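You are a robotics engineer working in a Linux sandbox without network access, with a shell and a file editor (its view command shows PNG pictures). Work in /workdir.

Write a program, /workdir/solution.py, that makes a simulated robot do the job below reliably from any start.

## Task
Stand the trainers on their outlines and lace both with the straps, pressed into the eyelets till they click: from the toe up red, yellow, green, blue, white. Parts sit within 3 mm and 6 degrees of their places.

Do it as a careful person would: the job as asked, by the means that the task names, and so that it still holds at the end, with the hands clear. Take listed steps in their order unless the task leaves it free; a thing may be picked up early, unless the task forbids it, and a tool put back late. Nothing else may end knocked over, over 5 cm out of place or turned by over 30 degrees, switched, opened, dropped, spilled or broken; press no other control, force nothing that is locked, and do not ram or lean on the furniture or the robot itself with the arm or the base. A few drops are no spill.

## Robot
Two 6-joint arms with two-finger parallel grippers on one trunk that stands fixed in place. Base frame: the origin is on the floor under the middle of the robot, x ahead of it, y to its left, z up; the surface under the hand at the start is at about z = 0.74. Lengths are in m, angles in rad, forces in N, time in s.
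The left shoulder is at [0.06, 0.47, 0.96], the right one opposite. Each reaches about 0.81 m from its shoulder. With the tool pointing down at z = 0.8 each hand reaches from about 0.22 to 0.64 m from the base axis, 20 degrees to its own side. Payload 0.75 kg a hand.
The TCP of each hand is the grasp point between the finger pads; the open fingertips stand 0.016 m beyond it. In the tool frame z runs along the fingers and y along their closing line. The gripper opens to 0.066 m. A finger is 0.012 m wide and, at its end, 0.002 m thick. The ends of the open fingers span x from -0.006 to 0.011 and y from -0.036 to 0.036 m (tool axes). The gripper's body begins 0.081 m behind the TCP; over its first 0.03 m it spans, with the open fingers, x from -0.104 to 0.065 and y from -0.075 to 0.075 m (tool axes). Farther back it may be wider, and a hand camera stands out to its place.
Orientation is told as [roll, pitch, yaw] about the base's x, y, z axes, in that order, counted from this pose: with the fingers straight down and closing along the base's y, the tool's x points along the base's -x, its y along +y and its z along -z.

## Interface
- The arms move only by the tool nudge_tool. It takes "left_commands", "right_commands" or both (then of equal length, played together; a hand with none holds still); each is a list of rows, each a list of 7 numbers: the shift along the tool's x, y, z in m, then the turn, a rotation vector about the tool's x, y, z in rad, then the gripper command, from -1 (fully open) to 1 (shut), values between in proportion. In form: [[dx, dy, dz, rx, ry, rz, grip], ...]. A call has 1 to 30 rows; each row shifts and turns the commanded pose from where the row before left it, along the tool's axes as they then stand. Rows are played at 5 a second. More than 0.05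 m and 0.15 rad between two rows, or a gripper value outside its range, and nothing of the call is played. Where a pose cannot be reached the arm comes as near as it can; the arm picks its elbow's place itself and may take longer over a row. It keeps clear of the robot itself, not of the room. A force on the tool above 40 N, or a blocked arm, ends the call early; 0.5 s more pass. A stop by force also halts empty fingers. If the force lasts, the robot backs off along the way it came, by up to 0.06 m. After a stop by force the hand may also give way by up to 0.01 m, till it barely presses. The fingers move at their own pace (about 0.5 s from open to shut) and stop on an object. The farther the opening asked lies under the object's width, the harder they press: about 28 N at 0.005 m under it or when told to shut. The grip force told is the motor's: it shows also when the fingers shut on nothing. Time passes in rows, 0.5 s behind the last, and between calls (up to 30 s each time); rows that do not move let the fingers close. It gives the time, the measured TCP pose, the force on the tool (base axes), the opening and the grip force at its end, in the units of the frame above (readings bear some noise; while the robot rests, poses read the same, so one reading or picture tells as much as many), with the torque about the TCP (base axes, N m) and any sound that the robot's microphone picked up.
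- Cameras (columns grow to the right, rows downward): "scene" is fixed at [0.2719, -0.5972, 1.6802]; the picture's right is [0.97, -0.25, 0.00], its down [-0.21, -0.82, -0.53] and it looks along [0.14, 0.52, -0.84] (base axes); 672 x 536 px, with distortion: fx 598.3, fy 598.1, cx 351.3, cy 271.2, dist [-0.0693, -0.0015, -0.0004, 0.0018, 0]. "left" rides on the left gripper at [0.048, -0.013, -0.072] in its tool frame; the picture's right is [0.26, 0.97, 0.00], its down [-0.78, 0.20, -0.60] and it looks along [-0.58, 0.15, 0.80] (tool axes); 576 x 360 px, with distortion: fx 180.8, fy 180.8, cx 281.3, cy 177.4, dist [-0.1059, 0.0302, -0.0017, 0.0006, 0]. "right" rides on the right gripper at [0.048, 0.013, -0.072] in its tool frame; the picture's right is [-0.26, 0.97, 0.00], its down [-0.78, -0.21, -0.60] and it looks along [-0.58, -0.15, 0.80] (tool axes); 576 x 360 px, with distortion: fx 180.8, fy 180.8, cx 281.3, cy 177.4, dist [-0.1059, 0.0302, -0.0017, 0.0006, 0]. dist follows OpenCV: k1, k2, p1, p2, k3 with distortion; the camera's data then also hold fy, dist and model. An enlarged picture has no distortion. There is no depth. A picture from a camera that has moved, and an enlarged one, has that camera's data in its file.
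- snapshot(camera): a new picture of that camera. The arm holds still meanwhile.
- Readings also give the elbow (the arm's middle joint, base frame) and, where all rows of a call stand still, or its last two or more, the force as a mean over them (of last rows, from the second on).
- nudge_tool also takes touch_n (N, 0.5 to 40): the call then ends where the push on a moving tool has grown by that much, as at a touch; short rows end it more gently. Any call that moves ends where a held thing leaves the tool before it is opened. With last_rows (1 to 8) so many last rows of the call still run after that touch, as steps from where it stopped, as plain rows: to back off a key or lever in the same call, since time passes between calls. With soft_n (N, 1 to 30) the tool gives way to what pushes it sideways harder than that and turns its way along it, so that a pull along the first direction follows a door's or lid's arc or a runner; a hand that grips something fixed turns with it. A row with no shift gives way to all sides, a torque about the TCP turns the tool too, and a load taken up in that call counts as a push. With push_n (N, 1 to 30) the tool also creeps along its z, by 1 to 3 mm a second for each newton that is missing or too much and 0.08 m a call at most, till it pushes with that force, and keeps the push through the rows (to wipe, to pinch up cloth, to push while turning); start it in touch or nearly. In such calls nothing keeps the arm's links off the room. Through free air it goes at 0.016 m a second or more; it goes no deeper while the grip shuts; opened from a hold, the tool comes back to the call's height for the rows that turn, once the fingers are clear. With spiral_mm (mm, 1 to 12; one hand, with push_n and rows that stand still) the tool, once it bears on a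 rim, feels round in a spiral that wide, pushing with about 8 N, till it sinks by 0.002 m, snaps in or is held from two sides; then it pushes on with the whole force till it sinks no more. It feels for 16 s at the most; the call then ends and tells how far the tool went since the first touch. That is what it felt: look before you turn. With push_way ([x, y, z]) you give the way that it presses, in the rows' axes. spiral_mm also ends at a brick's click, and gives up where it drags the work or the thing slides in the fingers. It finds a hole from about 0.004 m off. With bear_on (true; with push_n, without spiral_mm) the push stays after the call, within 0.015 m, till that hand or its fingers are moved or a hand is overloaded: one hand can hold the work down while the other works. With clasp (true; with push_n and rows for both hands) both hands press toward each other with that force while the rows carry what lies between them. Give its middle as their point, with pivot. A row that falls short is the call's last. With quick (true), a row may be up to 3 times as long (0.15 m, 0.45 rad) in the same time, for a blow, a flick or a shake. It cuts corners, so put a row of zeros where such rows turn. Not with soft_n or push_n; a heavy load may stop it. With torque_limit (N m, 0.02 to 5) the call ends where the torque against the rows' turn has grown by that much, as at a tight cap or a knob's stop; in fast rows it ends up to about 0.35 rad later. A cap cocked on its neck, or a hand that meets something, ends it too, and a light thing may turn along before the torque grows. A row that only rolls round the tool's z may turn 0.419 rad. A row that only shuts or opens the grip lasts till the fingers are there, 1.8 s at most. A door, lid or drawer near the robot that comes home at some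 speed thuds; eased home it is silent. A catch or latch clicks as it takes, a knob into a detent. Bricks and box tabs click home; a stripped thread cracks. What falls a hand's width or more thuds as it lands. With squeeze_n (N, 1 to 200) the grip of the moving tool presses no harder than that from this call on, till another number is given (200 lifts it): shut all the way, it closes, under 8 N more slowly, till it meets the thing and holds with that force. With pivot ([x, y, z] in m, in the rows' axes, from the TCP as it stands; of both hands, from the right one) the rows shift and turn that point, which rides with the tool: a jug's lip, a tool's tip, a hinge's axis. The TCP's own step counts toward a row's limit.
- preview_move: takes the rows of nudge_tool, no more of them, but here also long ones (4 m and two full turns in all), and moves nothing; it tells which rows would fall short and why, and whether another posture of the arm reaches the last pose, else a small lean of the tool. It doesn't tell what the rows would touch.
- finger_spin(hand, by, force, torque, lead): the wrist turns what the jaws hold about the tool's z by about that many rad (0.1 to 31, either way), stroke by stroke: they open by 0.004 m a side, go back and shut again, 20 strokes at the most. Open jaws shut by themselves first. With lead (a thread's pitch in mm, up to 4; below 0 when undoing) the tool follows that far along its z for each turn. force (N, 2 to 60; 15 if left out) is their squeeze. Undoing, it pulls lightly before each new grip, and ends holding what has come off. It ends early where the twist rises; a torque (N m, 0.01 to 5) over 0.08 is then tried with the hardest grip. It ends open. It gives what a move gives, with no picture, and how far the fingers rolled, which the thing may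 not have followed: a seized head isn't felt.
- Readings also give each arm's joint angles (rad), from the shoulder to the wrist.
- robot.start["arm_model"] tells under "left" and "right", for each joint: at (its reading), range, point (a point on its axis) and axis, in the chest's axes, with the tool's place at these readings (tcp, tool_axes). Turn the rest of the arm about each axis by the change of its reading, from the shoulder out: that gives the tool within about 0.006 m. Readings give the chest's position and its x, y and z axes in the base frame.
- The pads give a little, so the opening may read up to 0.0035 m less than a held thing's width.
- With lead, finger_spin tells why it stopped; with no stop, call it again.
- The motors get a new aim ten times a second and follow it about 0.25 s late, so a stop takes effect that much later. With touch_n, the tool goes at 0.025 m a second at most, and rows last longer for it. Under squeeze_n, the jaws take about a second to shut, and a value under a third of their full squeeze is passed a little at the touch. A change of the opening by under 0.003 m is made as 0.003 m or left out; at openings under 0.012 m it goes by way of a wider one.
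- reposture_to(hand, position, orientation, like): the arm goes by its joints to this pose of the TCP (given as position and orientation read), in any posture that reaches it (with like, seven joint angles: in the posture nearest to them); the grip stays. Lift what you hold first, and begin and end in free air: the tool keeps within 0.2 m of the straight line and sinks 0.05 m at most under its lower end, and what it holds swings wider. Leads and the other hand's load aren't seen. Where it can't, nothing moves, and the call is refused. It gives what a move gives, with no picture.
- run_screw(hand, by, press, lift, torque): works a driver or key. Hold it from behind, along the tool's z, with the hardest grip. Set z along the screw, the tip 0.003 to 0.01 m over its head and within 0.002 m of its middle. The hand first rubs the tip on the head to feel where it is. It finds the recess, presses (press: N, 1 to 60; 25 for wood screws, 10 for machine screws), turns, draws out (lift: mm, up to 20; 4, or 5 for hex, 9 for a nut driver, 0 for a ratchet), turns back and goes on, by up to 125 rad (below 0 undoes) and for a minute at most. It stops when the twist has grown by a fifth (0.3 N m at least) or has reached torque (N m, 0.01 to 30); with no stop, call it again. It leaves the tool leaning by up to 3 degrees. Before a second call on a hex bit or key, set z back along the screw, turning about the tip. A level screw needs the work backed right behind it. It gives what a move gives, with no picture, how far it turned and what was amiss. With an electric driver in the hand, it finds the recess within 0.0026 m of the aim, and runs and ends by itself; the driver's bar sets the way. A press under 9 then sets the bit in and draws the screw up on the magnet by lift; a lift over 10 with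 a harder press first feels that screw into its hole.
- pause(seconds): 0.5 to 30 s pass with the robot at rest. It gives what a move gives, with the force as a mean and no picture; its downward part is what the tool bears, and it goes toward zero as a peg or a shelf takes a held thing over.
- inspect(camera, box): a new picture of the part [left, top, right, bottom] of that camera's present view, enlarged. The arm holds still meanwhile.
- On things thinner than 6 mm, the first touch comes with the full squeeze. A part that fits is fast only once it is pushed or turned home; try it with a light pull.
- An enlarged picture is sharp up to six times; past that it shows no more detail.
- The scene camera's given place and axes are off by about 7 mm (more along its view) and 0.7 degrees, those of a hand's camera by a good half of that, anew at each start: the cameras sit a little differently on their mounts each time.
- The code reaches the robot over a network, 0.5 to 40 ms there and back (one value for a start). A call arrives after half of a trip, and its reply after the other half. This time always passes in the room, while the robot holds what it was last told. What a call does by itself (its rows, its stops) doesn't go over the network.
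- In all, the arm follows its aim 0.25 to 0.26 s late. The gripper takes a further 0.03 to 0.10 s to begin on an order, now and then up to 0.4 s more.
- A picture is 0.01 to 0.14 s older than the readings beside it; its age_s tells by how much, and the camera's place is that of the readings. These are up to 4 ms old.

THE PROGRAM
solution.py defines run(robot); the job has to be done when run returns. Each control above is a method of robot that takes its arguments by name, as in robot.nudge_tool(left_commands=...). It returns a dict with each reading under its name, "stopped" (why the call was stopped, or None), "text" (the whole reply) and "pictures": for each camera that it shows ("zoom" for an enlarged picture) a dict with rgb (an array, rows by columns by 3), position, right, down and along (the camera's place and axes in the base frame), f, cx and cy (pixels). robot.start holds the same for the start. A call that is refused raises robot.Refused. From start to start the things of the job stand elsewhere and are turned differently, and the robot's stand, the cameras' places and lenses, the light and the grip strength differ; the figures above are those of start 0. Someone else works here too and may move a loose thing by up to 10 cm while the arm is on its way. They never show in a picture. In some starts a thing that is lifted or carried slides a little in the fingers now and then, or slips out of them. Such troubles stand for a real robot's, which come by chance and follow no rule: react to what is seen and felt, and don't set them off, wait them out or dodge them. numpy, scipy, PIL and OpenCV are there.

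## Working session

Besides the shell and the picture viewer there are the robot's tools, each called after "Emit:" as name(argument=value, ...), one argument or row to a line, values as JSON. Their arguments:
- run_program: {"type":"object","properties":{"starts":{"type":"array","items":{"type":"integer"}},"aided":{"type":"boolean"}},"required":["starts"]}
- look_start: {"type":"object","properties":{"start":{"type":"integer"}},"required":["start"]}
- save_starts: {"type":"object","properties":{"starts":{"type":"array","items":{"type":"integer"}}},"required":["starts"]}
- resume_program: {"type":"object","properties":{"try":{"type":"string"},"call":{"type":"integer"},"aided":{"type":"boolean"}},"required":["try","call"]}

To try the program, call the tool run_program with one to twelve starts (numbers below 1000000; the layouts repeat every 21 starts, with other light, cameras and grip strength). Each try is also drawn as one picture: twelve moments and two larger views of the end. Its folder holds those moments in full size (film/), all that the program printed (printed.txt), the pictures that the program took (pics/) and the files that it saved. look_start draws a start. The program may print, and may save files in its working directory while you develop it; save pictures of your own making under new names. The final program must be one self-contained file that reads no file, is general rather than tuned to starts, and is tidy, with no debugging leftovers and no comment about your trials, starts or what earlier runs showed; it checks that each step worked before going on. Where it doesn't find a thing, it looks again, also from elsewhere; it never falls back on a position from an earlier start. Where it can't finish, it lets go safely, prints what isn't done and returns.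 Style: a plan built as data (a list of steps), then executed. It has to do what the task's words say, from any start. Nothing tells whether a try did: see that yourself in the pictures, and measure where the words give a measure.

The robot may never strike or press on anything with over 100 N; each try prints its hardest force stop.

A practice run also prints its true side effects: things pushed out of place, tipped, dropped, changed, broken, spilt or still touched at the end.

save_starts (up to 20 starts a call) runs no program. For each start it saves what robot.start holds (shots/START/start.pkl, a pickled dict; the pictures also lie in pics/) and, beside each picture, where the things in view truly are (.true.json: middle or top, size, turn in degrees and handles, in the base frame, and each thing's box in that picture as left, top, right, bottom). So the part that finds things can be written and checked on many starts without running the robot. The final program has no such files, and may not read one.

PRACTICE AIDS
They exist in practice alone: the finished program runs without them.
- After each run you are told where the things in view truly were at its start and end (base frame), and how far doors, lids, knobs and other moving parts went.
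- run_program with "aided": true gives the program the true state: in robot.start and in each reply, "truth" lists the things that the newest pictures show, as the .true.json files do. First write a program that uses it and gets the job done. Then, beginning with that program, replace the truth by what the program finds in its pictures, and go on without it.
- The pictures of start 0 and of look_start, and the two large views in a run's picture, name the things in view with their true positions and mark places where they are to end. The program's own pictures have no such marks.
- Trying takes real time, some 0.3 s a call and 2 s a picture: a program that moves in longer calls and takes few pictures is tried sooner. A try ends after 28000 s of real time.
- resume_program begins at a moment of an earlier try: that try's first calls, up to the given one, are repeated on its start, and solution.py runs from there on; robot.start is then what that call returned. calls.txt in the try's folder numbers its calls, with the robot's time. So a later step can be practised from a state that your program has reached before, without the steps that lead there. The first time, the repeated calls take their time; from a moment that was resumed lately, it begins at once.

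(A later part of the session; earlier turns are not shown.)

```bash
cd /workdir && wc -l src/*.py && cat dev/e22.py && ls runs | tail -5 && ls runs/061_start5 | head -40
```

```text
  106 src/10_geometry.py
  177 src/20_shapes.py
  275 src/30_vision.py
  342 src/40_arm.py
   46 src/50_calibration.py
  174 src/60_spotting.py
  188 src/70_trainer.py
   88 src/75_grasps.py
  469 src/80_strap.py
  148 src/90_main.py
 2013 total
from e6 import *
RUN,N='059_start5',231
class Go(BaseException): pass
def state(robot):
    f=glob.glob(f'/workdir/runs/{RUN}/ck07*')[0]; c,k=pickle.load(open(f,'rb')); h=Hybrid(RUN,int(f.split('call')[1].split('_')[0]),N,robot); attach(c,h)
    s=c.straps['left','blue']; find=S.Strap.find
    def f2(s):
        if h.k>=N: raise Go
        find(s)
    S.Strap.find=f2; c.has_popped=lambda:False
    try: c.trainer('left'); s.lace()
    except Go: pass
    S.Strap.find=find; print('=========== LIVE',h.k); return c,s
def poke(s,tilt,high,flip,turn,force=30):
    a=s.arm; st=s.pose if s.lever_way@s.pose[:3,1]>0 else s.pose@S.HALF_TURN; s.pose=st
    y=st[:3,1]; az=np.arctan2(y[1],y[0]); way=S.downward(tilt*S.DEG,az)
    closing=flip*(st[:3,0] if turn else np.cross(way,st[:3,0]))
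    tip=S.frame(way,closing,S.carry(st,[0,-S.BLOCK_HALF[1],high*1e-3])); g=S.Grasp(S.inverse(st)@tip,0.0)
    print('poke trouble',s.trouble(tip),'roll',np.degrees(np.arcsin(-y[2])).round(1)); a.set_opening(0.0)
    for back,go in ((0.045,a.travel),(0.024,a.move),(0.013,a.move),(0.009,a.move)):
        go(s.pose@g.tip@S.shift(-S.Z*back)); ok=s.track(); miss=S.between(s.pose@g.tip,a.tip); print('  miss',(miss[:3]*1e3).round(1),ok)
        if back<0.02 and np.hypot(*miss[:2])<1.2e-3: break
    a.follow(a.line(s.pose@g.tip,0.004),rest=1,learn=False)
    aim,start,f=a.aim,a.tip,8.0
    for i in range(10):
        push=S.unit(s.pose[:3,1]+way)
        if a.play([aim+a.leads_for(push*f,a.joints)]*2)['stopped']: f*=0.8
        else:
            a.note(a.robot.pause(seconds=0.5+f/8)); f=min(f+np.clip(0.6*(35-np.linalg.norm(a.force)),-6,7),36)
        s.track(); print('  push',round(f),a.force,((a.tip-start)[:3,3]*1e3).round(1),where(S,s.pose))
        if S.gap(a.tip,start)>0.007: break
    a.rest(); a.ease(-0.025*a.tip[:3,2],0.008)
@guarded
def run(robot):
    c,s=state(robot); s.find()
    for i in range(2):
        poke(s,45,12,1,False); s.find()
        if s.pose[2,2]<0.6: break
    c.survey()
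060_start32
060_start36
060_start37
060_start56
061_start5
calls.txt
film
film.png
moves.pkl
o001_120s_blue_seek97.jpg
o002_125s_blue_track73.jpg
o003_126s_blue_track63.jpg
o004_127s_blue_track68.jpg
o005_138s_blue_seek97.jpg
o006_145s_blue_track93.jpg
o007_146s_blue_track91.jpg
o008_147s_blue_track94.jpg
o009_148s_blue_track87.jpg
o010_160s_blue_seek97.jpg
o011_166s_blue_track90.jpg
o012_168s_blue_track88.jpg
o013_169s_blue_track93.jpg
o014_210s_blue_seek96.jpg
o015_216s_blue_track94.jpg
o016_217s_blue_track89.jpg
o017_218s_blue_track95.jpg
o018_263s_blue_seek85.jpg
o019_268s_blue_track85.jpg
o020_270s_blue_track86.jpg
o021_271s_blue_track86.jpg
o022_272s_blue_track87.jpg
o023_276s_blue_track90.jpg
o024_280s_blue_track52.jpg
o025_287s_blue_seek94.jpg
o026_scene.jpg
pics
printed.txt
scene026.pkl
solution.py
```

```bash
cd /workdir && cat src/80_strap.py
```

```text
# ------------------------------------------------------------------ straps

class Strap:
    """One strap on its way from the table into its trainer's eyelets."""

    def __init__(self, trainer, colour):
        self.trainer, self.colour, self.arm, self.cell = trainer, colour, trainer.arm, trainer.cell
        self.name = f"{colour} strap of the {trainer.name}"
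        self.solid, self.row = STRAPS[colour], COLOURS.index(colour)
        self.pose = self.held = self.kerbs = self.lever_way = None
        self.across = OUTLINES_APART / 2
        self.disturbed, self.jams, self.tried, self.clicks_before = False, 0, [], 0
        self.eyelets_seen = self.eyelets_missing = False

    @property
    def seat(self):
        """The strap's pose once it has clicked in."""
        return self.trainer.pose @ self.trainer.seats[self.colour]

    @property
    def rests(self):
        return FALLEN if self.disturbed else RESTS

    # Finding it

    def is_fair_game(self, strap):
        """Whether a place is within this arm's share of the table; only what fell can be on the board."""
        x, y, z = between(self.trainer.place, strap)[:3] * [1, self.arm.side, 1]
        on_board = abs(x) < 0.17 and y < 0.06
        return y > -(self.across if z < 0.035 else 0.06) and x < 0.24 and (self.disturbed or not on_board)

    def is_over_trainer(self):
        return self.pose is not None and (abs(between(self.trainer.place, self.pose)[:3] - 0.13 * Z)
                                          < [0.17, 0.07, 0.095]).all()

    def is_at_seat(self, strap, within=6 * MM):
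        return gap(self.seat, strap) < within and min(
            angle(self.seat, end) for end in (strap, strap @ HALF_TURN)) < 14 * DEG

    def trainer_under(self, strap):
        """The trainer's pose if the strap, at this pose, is fast in it."""
        return shift(strap[:3, 3] - carry(self.seat, SEAT_SLIP)) @ self.trainer.pose

    def is_seated(self):
        """Look whether the strap stands in its eyelets; if so, it also tells where the trainer is."""
        picture = self.arm.look(carry(self.seat, self.solid.points), 0.018)
        picture.evens_out_light = False
        moved = slide(picture, self.solid, self.colour, self.seat, 0.007)[0] / picture.pixels_per_metre(self.seat[:3, 3])
        fit = max((Fit(picture, SEATED[self.colour], self.colour, guess, spread(5, 4), 2 * MM)
                   for guess in (self.seat, shift(picture.pose[:3, :2] @ moved) @ self.seat)),
                  key=lambda fit: fit.support)
        if fit.support > 0.6 and self.is_at_seat(fit.pose, 9 * MM):
            self.trainer.pose = self.trainer_under(fit.pose)
        return fit.support > 0.25 and self.is_at_seat(fit.pose)

    def scene_hints(self, afresh):
        """Where the scene camera suggests such a strap, the likeliest first."""
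        scene, hints = self.cell.survey(afresh), []
        near = carry(self.trainer.place_in_scene, [-0.05, self.arm.side * 0.17, TABLE - BOARD])
        for score, guesses in spot_straps(scene, self.colour, near, 0.45, self.rests):
            strap = inverse(self.trainer.to_scene) @ guesses[0]
            if self.is_fair_game(strap) and len(hints) < 10:
                score += fit_resting(scene, self.colour, guesses[:3]).support
                score += 0.2 * self.cell.ground.surrounds(guesses[0][:3, 3])
                outward = self.arm.side * between(self.trainer.place, strap)[1]
                hints.append((score + 3 * min(outward, 0.04), strap[:3, 3]))
        return [place for _, place in sorted(hints, key=lambda hint: -hint[0])]

    def places_to_look(self):
        """Where it last was, where the scene camera suggests, and then all round; with the ways it may rest there."""
        on_trainer = self.seat[:3, 3], TUMBLED
        if self.is_over_trainer():
            yield on_trainer
        if self.pose is None:
            yield from ((place, self.rests) for place in self.scene_hints(False)[:1])
        else:
            yield np.r_[self.pose[:2, 3], TABLE], self.rests
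        yield from ((place, self.rests) for place in self.scene_hints(True)[:3])
        if self.disturbed:
            yield on_trainer
        for x, y in ((0.12, 0.18), (0.08, 0.35), (-0.07, 0.33), (-0.07, 0.17), (-0.24, 0.33),
                     (-0.24, 0.15), (-0.25, -0.03), (-0.1, 0), (0.1, 0)):
            yield carry(self.trainer.place, [x, self.arm.side * y, TABLE - BOARD]), self.rests

    def confirm(self, picture, guesses):
        """Take a closer look at what may be the strap; True if it is."""
        if self.jams and gap(guesses[0], self.pose) < 0.03:
            guesses = guesses + [turned(self.pose, -X * roll * DEG) for roll in (0, 12, 25)]
        fit = fit_resting(picture, self.colour, guesses, self.disturbed)
        if fit.support < 0.4:
            return False
        picture = self.arm.look(fit.pose[:3, 3], 0.05)
        fit = fit_resting(picture, self.colour, [fit.pose], self.disturbed)
        if fit.support < 0.6 or fit.count < 60 or not has_ends(picture, self.colour, fit.pose):
            return False
        self.pose, self.kerbs = fit.pose, Kerbs(picture, fit.pose[:3, 3])
        self.look_round()
        return True

    def look_round(self):
        """See what stands round a strap on the table, where the scene camera cannot."""
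        ground, to_scene = self.cell.ground, self.trainer.to_scene
        if self.pose[2, 3] < RACK and ground.height(carry(to_scene @ self.pose, self.solid.points)).max() > 0.06:
            picture = self.arm.look(self.pose[:3, 3], 0.14)
            picture.pose = to_scene @ picture.pose
            ground.carve(picture, carry(to_scene, self.pose[:3, 3] + 0.6 * SURROUNDINGS))

    def seek_near(self, place, rests):
        """Look down on a place; True if the strap is there or thereabouts."""
        away = place - self.arm.shoulder
        if not self.arm.view(place, 10 * DEG, np.arctan2(away[1], away[0]), 0.2, lead=10 * DEG):
            return False
        for radius in (0.05, 0.14):
            picture = self.arm.look(place, radius)
            for _, guesses in spot_straps(picture, self.colour, place, radius + 0.04, rests)[:4]:
                if self.is_fair_game(guesses[0]) and self.confirm(picture, guesses):
                    return True
        return False

    def find(self):
        """Find the strap, on this arm's half of the table if it is there."""
        if self.is_over_trainer() and self.trainer.view() and self.is_seated():
            self.pose = self.seat
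            return
        for across in (self.across, 0.18):
            self.across = across
            if any(self.seek_near(*spot) for spot in self.places_to_look()):
                return
        raise Failed(f"the {self.name} was not found")

    def track(self):
        """Measure the resting strap again from close by; False if it is no longer there."""
        picture = self.arm.look(carry(self.pose, self.solid.points), 0.012)
        block = carry(self.pose, BLOCK)
        moved = picture.project(block) + slide(picture, self.solid, self.colour, self.pose, 0.009)[0]
        guess = shift(picture.on_level([moved], block[2])[0] - block) @ self.pose
        fit = fit_resting(picture, self.colour, [guess], self.disturbed)
        if fit.support < 0.5:
            return False
        self.pose = fit.pose
        return True

    # Taking it

    def trouble(self, tip):
        """How badly the hand would sit at a pose: near the arm's limits, or deep in what may stand there."""
        if tip[2, 2] > -np.cos(57 * DEG):
            return np.inf
        strain = self.arm.strain(tip) + self.arm.strain(tip @ shift(-Z * 0.045))
        if strain == np.inf:
            return strain
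        points = carry(self.trainer.to_scene @ tip, REACHING)
        room = points[:, 2] - TABLE - self.cell.ground.height(points)
        return 0.15 * strain + 10 * np.maximum(0.008 - room, 0).sum()

    def lacing_strain(self, held):
        return sum(self.arm.strain(shift(Z * height) @ self.seat @ held) for height in (0, 0.03))

    def lacing_grasps(self):
        """The grasps that can set this strap into its eyelets, each with its cost."""
        costs = {grasp: grasp.cost + 0.3 * self.lacing_strain(grasp.held) for grasp in GRASPS[self.colour]
                 if grasp.laces}
        return {grasp: cost for grasp, cost in costs.items() if cost < np.inf}

    def cheapest_free(self, options):
        """Of options (cost, tip, ...), the cheapest at which the arm keeps clear of the robot itself."""
        blocked = []
        for option in sorted((option for option in options if option[0] < np.inf), key=lambda option: option[0]):
            tip = option[1]
            if len(blocked) < 40 and not any(gap(tip, other) < 0.02 and angle(tip, other) < 0.25 for other in blocked):
                if self.arm.is_free(tip @ shift(-Z * 0.045), shift(-Z * 0.003) @ tip):
                    return option
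                blocked.append(tip)
        raise Failed(f"the {self.name} is out of reach")

    def rolls(self, strap, held):
        """Poses of the tip that roll a jammed strap a little farther over, as far as the hand can go."""
        most = min(16 * DEG, 55 * DEG + np.arcsin(strap[2, 1]))
        tips = (turned(strap, -X * roll) @ held for roll in np.linspace(0, most, 9)[1:])
        return list(takewhile(lambda tip: self.trouble(tip) < np.inf, tips))

    def lever_cost(self, strap, grasp):
        """How ill a fork suits: it should roll the strap over the rack, always the same way, within reach."""
        cost = -0.1 * len(self.rolls(strap, grasp.tip))
        if self.lever_way is not None:
            return cost - 2 - 2 * (self.lever_way @ strap[:3, 1] > 0)
        ahead = carry(strap, lattice([-0.03, 0.008, 0], [0.03, 0.03, 0], 0.004))
        return (cost - 2 - 3 * (self.kerbs.inside(ahead) > 0).mean()
                + min(self.trouble(turned(strap, -X * 40 * DEG) @ grasp.tip), 1))

    def choose_grasp(self):
        """The best grasp; the strap's pose is turned end for end if that suits it."""
        def option(strap, grasp, cost):
            tip = strap @ grasp.tip
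            cost += self.trouble(tip)
            if cost < np.inf:
                if self.kerbs and strap[2, 3] < TABLE + 0.011:
                    intrusion = self.kerbs.intrusion(carry(tip, FINGER_ENDS[grasp.width]))
                    cost += np.interp(intrusion / MM, [-2.5, 1.5, 14], [0, 0.8, 25])
                cost += (0.5 + 0.2 * cost) * sum(gap(tip, other) < 0.01 and angle(tip, other) < 25 * DEG
                                                 for other in self.tried)
                if grasp in FORKS:
                    cost += self.lever_cost(strap, grasp)
            return cost, tip, strap, grasp

        costs = self.lacing_grasps()
        if not self.is_at_seat(self.pose):
            costs |= {grasp: grasp.cost for grasp in GRASPS[self.colour] if not grasp.laces}
        if self.jams and self.is_on_rack() and self.pose[2, 2] > 0.72:
            costs |= dict.fromkeys(FORKS, 0.0)
        ends = [self.seat] if self.is_at_seat(self.pose) else [self.pose, self.pose @ HALF_TURN]
        _, _, self.pose, grasp = self.cheapest_free(option(strap, *entry) for strap in ends for entry in costs.items())
        return grasp

    def pinch(self, grasp):
        """Close in on the strap and shut the fingers on it; False if that did not work."""
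        arm = self.arm
        arm.set_opening(grasp.width + PLAY)
        for back, go in ((0.045, arm.travel), (0.024, arm.move), (0.013, arm.move), (0.009, arm.move)):
            target = self.pose @ grasp.tip @ shift(-Z * back)
            if not arm.reaches(target):
                return False
            go(target)
            if not self.track():
                return False
            miss = np.hypot(*between(self.pose @ grasp.tip, arm.tip)[:2])
            if back < 0.02 and miss < 1.6 * MM:
                break
        if miss > 4 * MM:
            return False
        target = shift(-Z * MM) @ self.pose @ grasp.tip @ shift(Z * 0.5 * MM)
        arm.follow(arm.line(target, 0.004), rest=1, learn=False)
        arm.work_fingers(0)
        self.held = grasp.held
        return arm.holds() and grasp.width - 3 * MM < arm.opening < max(grasp.width + 1.5 * MM, 8.5 * MM)

    def check_hold(self, doubt=spread([0.5, 1, 1], [4, 1.5, 1.5]), also=()):
        """See how the strap sits in the fingers; the picture, or None if it has gone."""
        arm = self.arm
        self.pose = arm.tip @ inverse(self.held)
        if not arm.holds():
            return None
        picture = arm.look(np.vstack([carry(self.pose, self.solid.points), *also]), 0.008)
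        picture.evens_out_light = False
        fit = fit_held(picture, self.colour, self.pose, doubt)
        if fit.support > 0.4:
            self.pose = fit.pose
            self.held = inverse(self.pose) @ arm.tip
        picture.hide(self.solid, self.pose)
        return picture

    def is_on_rack(self):
        return -0.006 < self.pose[2, 3] - RACK < 0.012

    def lift(self):
        """Pull gently upward for as long as the strap comes along; False if it is jammed or has gone."""
        arm = self.arm
        if self.is_over_trainer():
            arm.ease(0.01 * unit(self.pose[:3, 2] * [1, 1, 0] + 0.5 * Z), 0.004)
        for _ in range(5):
            rise = arm.ease(Z * min(0.03 + 0.003 * self.jams, 0.045), 0.008)
            if rise < 0.004 or not arm.holds():
                break
            if rise > 0.02:
                return self.check_hold(spread([1, 2, 2], [8, 3, 3])) is not None
        self.jams += self.is_on_rack()
        return False

    def lever(self):
        """Roll the hand and push the block sideways, within the arm's limit, till the strap gives a little."""
        arm, self.lever_way = self.arm, self.pose[:3, 1]
        tips = self.rolls(self.pose, inverse(self.pose) @ arm.tip) or [arm.tip]
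        arm.follow([arm.joints_for(tip) for tip in tips], rest=1, learn=False)
        way, aim, start, force = unit(self.pose[:3, :3] @ [0, 1, -0.15]), arm.aim, arm.tip, 8.0
        for _ in range(10):
            if arm.play([aim + arm.leads_for(way * force, arm.joints)] * 2)["stopped"]:
                force *= 0.8
            else:
                arm.note(arm.robot.pause(seconds=0.5 + force / 8))
                force = min(force + np.clip(0.6 * (35 - np.linalg.norm(arm.force)), -6, 7), 36)
            if gap(arm.tip, start) > 0.006 or not arm.holds():
                break
        arm.rest()

    def take(self):
        """Pinch the strap and, unless it stands in its eyelets, lift it; False if that did not work."""
        grasp = self.choose_grasp()
        tip = self.pose @ grasp.tip
        if not self.pinch(grasp):
            self.tried.append(tip)
            return False
        self.disturbed = True
        if grasp in FORKS and self.jams > 1:
            self.lever()
        return self.is_at_seat(self.pose) or self.lift()

    def ways_to_lay(self, place, yaw):
        """Poses in which the held strap can be left, each with a toll: on its side, or about to keel over."""
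        turns = [(toll, flat(*place, yaw) @ pose(rot(X * roll * DEG)) @ end)
                 for roll, toll in ((90, 0), (55, 0.3), (125, 0.3), (30, 0.4)) for end in (np.eye(4), HALF_TURN)]
        anyhow = frame(-Z, heading(yaw), place) @ inverse(self.held)
        for toll, strap in turns + [(2.0, anyhow)]:
            lowest = min(carry(strap, self.solid.points)[:, 2].min(), (strap @ self.held)[2, 3])
            yield toll, shift(Z * (TABLE - lowest)) @ strap

    def places_aside(self):
        """Ways to leave the held strap on bare table, where it can be taken for lacing."""
        grasps = self.lacing_grasps()
        for x, y in lattice([-0.28, 0.03], [-0.02, 0.24], 0.036):
            place = carry(self.trainer.place, [x, self.arm.side * y, 0]) * [1, 1, 0]
            around = carry(self.trainer.to_scene, place + np.vstack([circle(12) * r for r in (0.015, 0.03, 0.045)]))
            clutter = 30 * self.cell.ground.height(around).mean()
            for yaw in np.arange(0, 360, 20) * DEG if clutter < 0.5 else ():
                lying = flat(*place, yaw) @ LYING
                cost = clutter + 0.1 * np.hypot(x + 0.1, y - 0.13) + min(
                    cost + self.trouble(end @ grasp.tip)
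                    for grasp, cost in grasps.items() for end in (lying, lying @ HALF_TURN))
                for toll, strap in self.ways_to_lay(place, yaw) if cost < np.inf else ():
                    yield cost + toll + self.trouble(strap @ self.held), strap @ self.held, strap

    def put_aside(self):
        """Leave the held strap where it can be taken for lacing; whether its pose is still known."""
        arm = self.arm
        _, _, strap = self.cheapest_free(self.places_aside())
        arm.travel(shift(Z * 0.02) @ strap @ self.held)
        self.jams, self.tried, self.kerbs, self.lever_way = 0, [], None, None
        if self.check_hold() is None:
            return False
        arm.follow(arm.line(shift(-Z * MM) @ strap @ self.held, 0.005), rest=1, learn=False)
        self.pose = arm.tip @ inverse(self.held)
        self.pose[2, 3] = strap[2, 3]
        arm.release()
        return abs(strap[2, 1]) > 0.98 and abs(strap[2, 0]) < 0.03

    # Lacing it

    def is_fit_to_lace(self):
        """Whether the strap is held squarely, by its block's ends, with the eyelets to come in view."""
        slant = np.arctan2(-self.held[1, 2], -self.held[2, 2])
        return (38 * DEG < slant < 69 * DEG and abs(self.held[0, 1]) > np.cos(10 * DEG)
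                and self.arm.opening > 0.012 and self.lacing_strain(self.held) < np.inf)

    def measure(self):
        """See the held strap and the eyelets together; its shift and turn from its seat, or None."""
        trainer = self.trainer
        picture = self.check_hold(also=carry(trainer.pose, trainer.eyelets.pairs[self.row:self.row + 3]))
        if picture is None:
            return None
        for guess in [trainer.pose] + [self.trainer_under(self.pose)] * (self.clicks > 0):
            fit = trainer.fit(picture, guess, spread(4, 0.7))
            self.eyelets_seen = fit.support > 0.55 and fit.count > 20 and between(trainer.place, fit.pose)[2] < 8 * MM
            if self.eyelets_seen:
                trainer.pose, self.eyelets_missing = fit.pose, False
                break
        return between(self.seat, self.pose)

    def lead_to(self, before, above, go=None, **options):
        """Move the held strap to a place before and above its seat, in millimetres, and measure."""
        (go or self.arm.move)(self.seat @ shift(MM * np.array([0, before, above])) @ self.held, **options)
        return self.measure()

    def line_up(self):
        """Bring the pins to just over the eyelets; False if the strap has gone or sits badly."""
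        for before, above in ((4, 17), (0, 12), (0, 11), (0, 10.5), (0, 10)):
            off = self.lead_to(before, above, stride=0.004)
            if off is None or not self.is_fit_to_lace():
                return False
            if self.eyelets_seen and np.hypot(*off[:2]) < 1.3 * MM and abs(off[5]) < 1.5 * DEG:
                break
        return not self.eyelets_missing

    @property
    def clicks(self):
        """1 once this strap has clicked in, -1 if another one has popped out instead."""
        return self.arm.clicks - self.clicks_before

    def press(self, hardest):
        """Push the threaded strap straight down, harder and harder, till something is heard."""
        arm = self.arm
        aim, start, leads = arm.aim, arm.tip, arm.leads_for(-Z, arm.joints)
        for force in range(4, hardest + 1, 4):
            if self.clicks or gap(arm.tip, start) > 5 * MM:
                break
            if arm.play([aim + force * leads] * 2)["stopped"]:
                break
        arm.rest()

    def withstands_pull(self, aside):
        """Try the strap with a light pull, up and aside, and ease off again if it stays in."""
        start, clicks = self.arm.tip, self.clicks
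        self.arm.ease(Z * 0.008 + aside, 0.004)
        off = self.measure()
        if off is not None and self.eyelets_seen:
            fast = off[2] < (3 if self.clicks > 0 else 0.7) * MM
        else:
            fast = self.clicks > 0
        if fast:
            self.arm.ease(-Z * (max((self.arm.tip - start)[2, 3], 0) + MM), 0.004)
            if self.measure() is not None and not self.eyelets_seen and self.clicks >= clicks:
                self.trainer.pose = self.trainer_under(self.pose)
        return fast and self.clicks >= clicks

    def secure(self):
        """Try the pressed strap and let go; False, with the strap drawn out, if it is not fast.

        The last strap also serves to draw the trainer into the middle of its outline.
        """
        trainer, aside = self.trainer, np.zeros(3)
        for _ in range(4):
            if not self.withstands_pull(aside):
                self.arm.ease(Z * 0.008, 0.004)
                return False
            if len(trainer.laced) < len(COLOURS) - 1 or np.linalg.norm(trainer.way_home()) < 1.3 * MM:
                break
            aside = 0.5 * aside + trainer.way_home()
        self.arm.release()
        return True

    def thread(self):
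        """Lower the pins into the eyelets and press the strap home; False if that did not work.

        A strap that already stands in them counts as fast unless it is seen or heard to come out.
        """
        self.clicks_before = self.arm.clicks
        if self.is_at_seat(self.pose):
            self.press(24)
            self.clicks_before = self.arm.clicks - 1
            if self.secure():
                return True
        self.eyelets_missing, self.clicks_before = True, self.arm.clicks
        if self.lead_to(12, 26, self.arm.travel) is None:
            return False
        for hardest in (16, 20, 24, 24, 28):
            if not self.line_up() or self.clicks < 0:
                return False
            if self.eyelets_seen:
                self.clicks_before = self.arm.clicks
            off = self.lead_to(0, -1.5, stride=0.003, learn=False)
            if off is None:
                return False
            threaded = np.hypot(*off[:2]) < 2.6 * MM and off[2] < 4 * MM and abs(off[3]) < 8 * DEG
            self.press(hardest if threaded else 0)
            if self.secure():
                return True
        return False

    def lace(self):
        """Take the strap, set it into its eyelets and press it home; it is laid aside if another one pops out."""
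        known = False
        for _ in range(14):
            if not known:
                self.find()
            taken = self.take()
            if taken and self.is_fit_to_lace() and self.thread():
                self.trainer.laced.append(self.colour)
                return
            known = False
            if taken and self.arm.holds():
                known = self.put_aside()
                if self.eyelets_missing:
                    self.eyelets_missing = known = False
                    self.trainer.stand()
            if self.arm.grip == 1:
                self.arm.release()
            if self.cell.has_popped():
                return
        raise Failed(f"the {self.name} is not laced")
```

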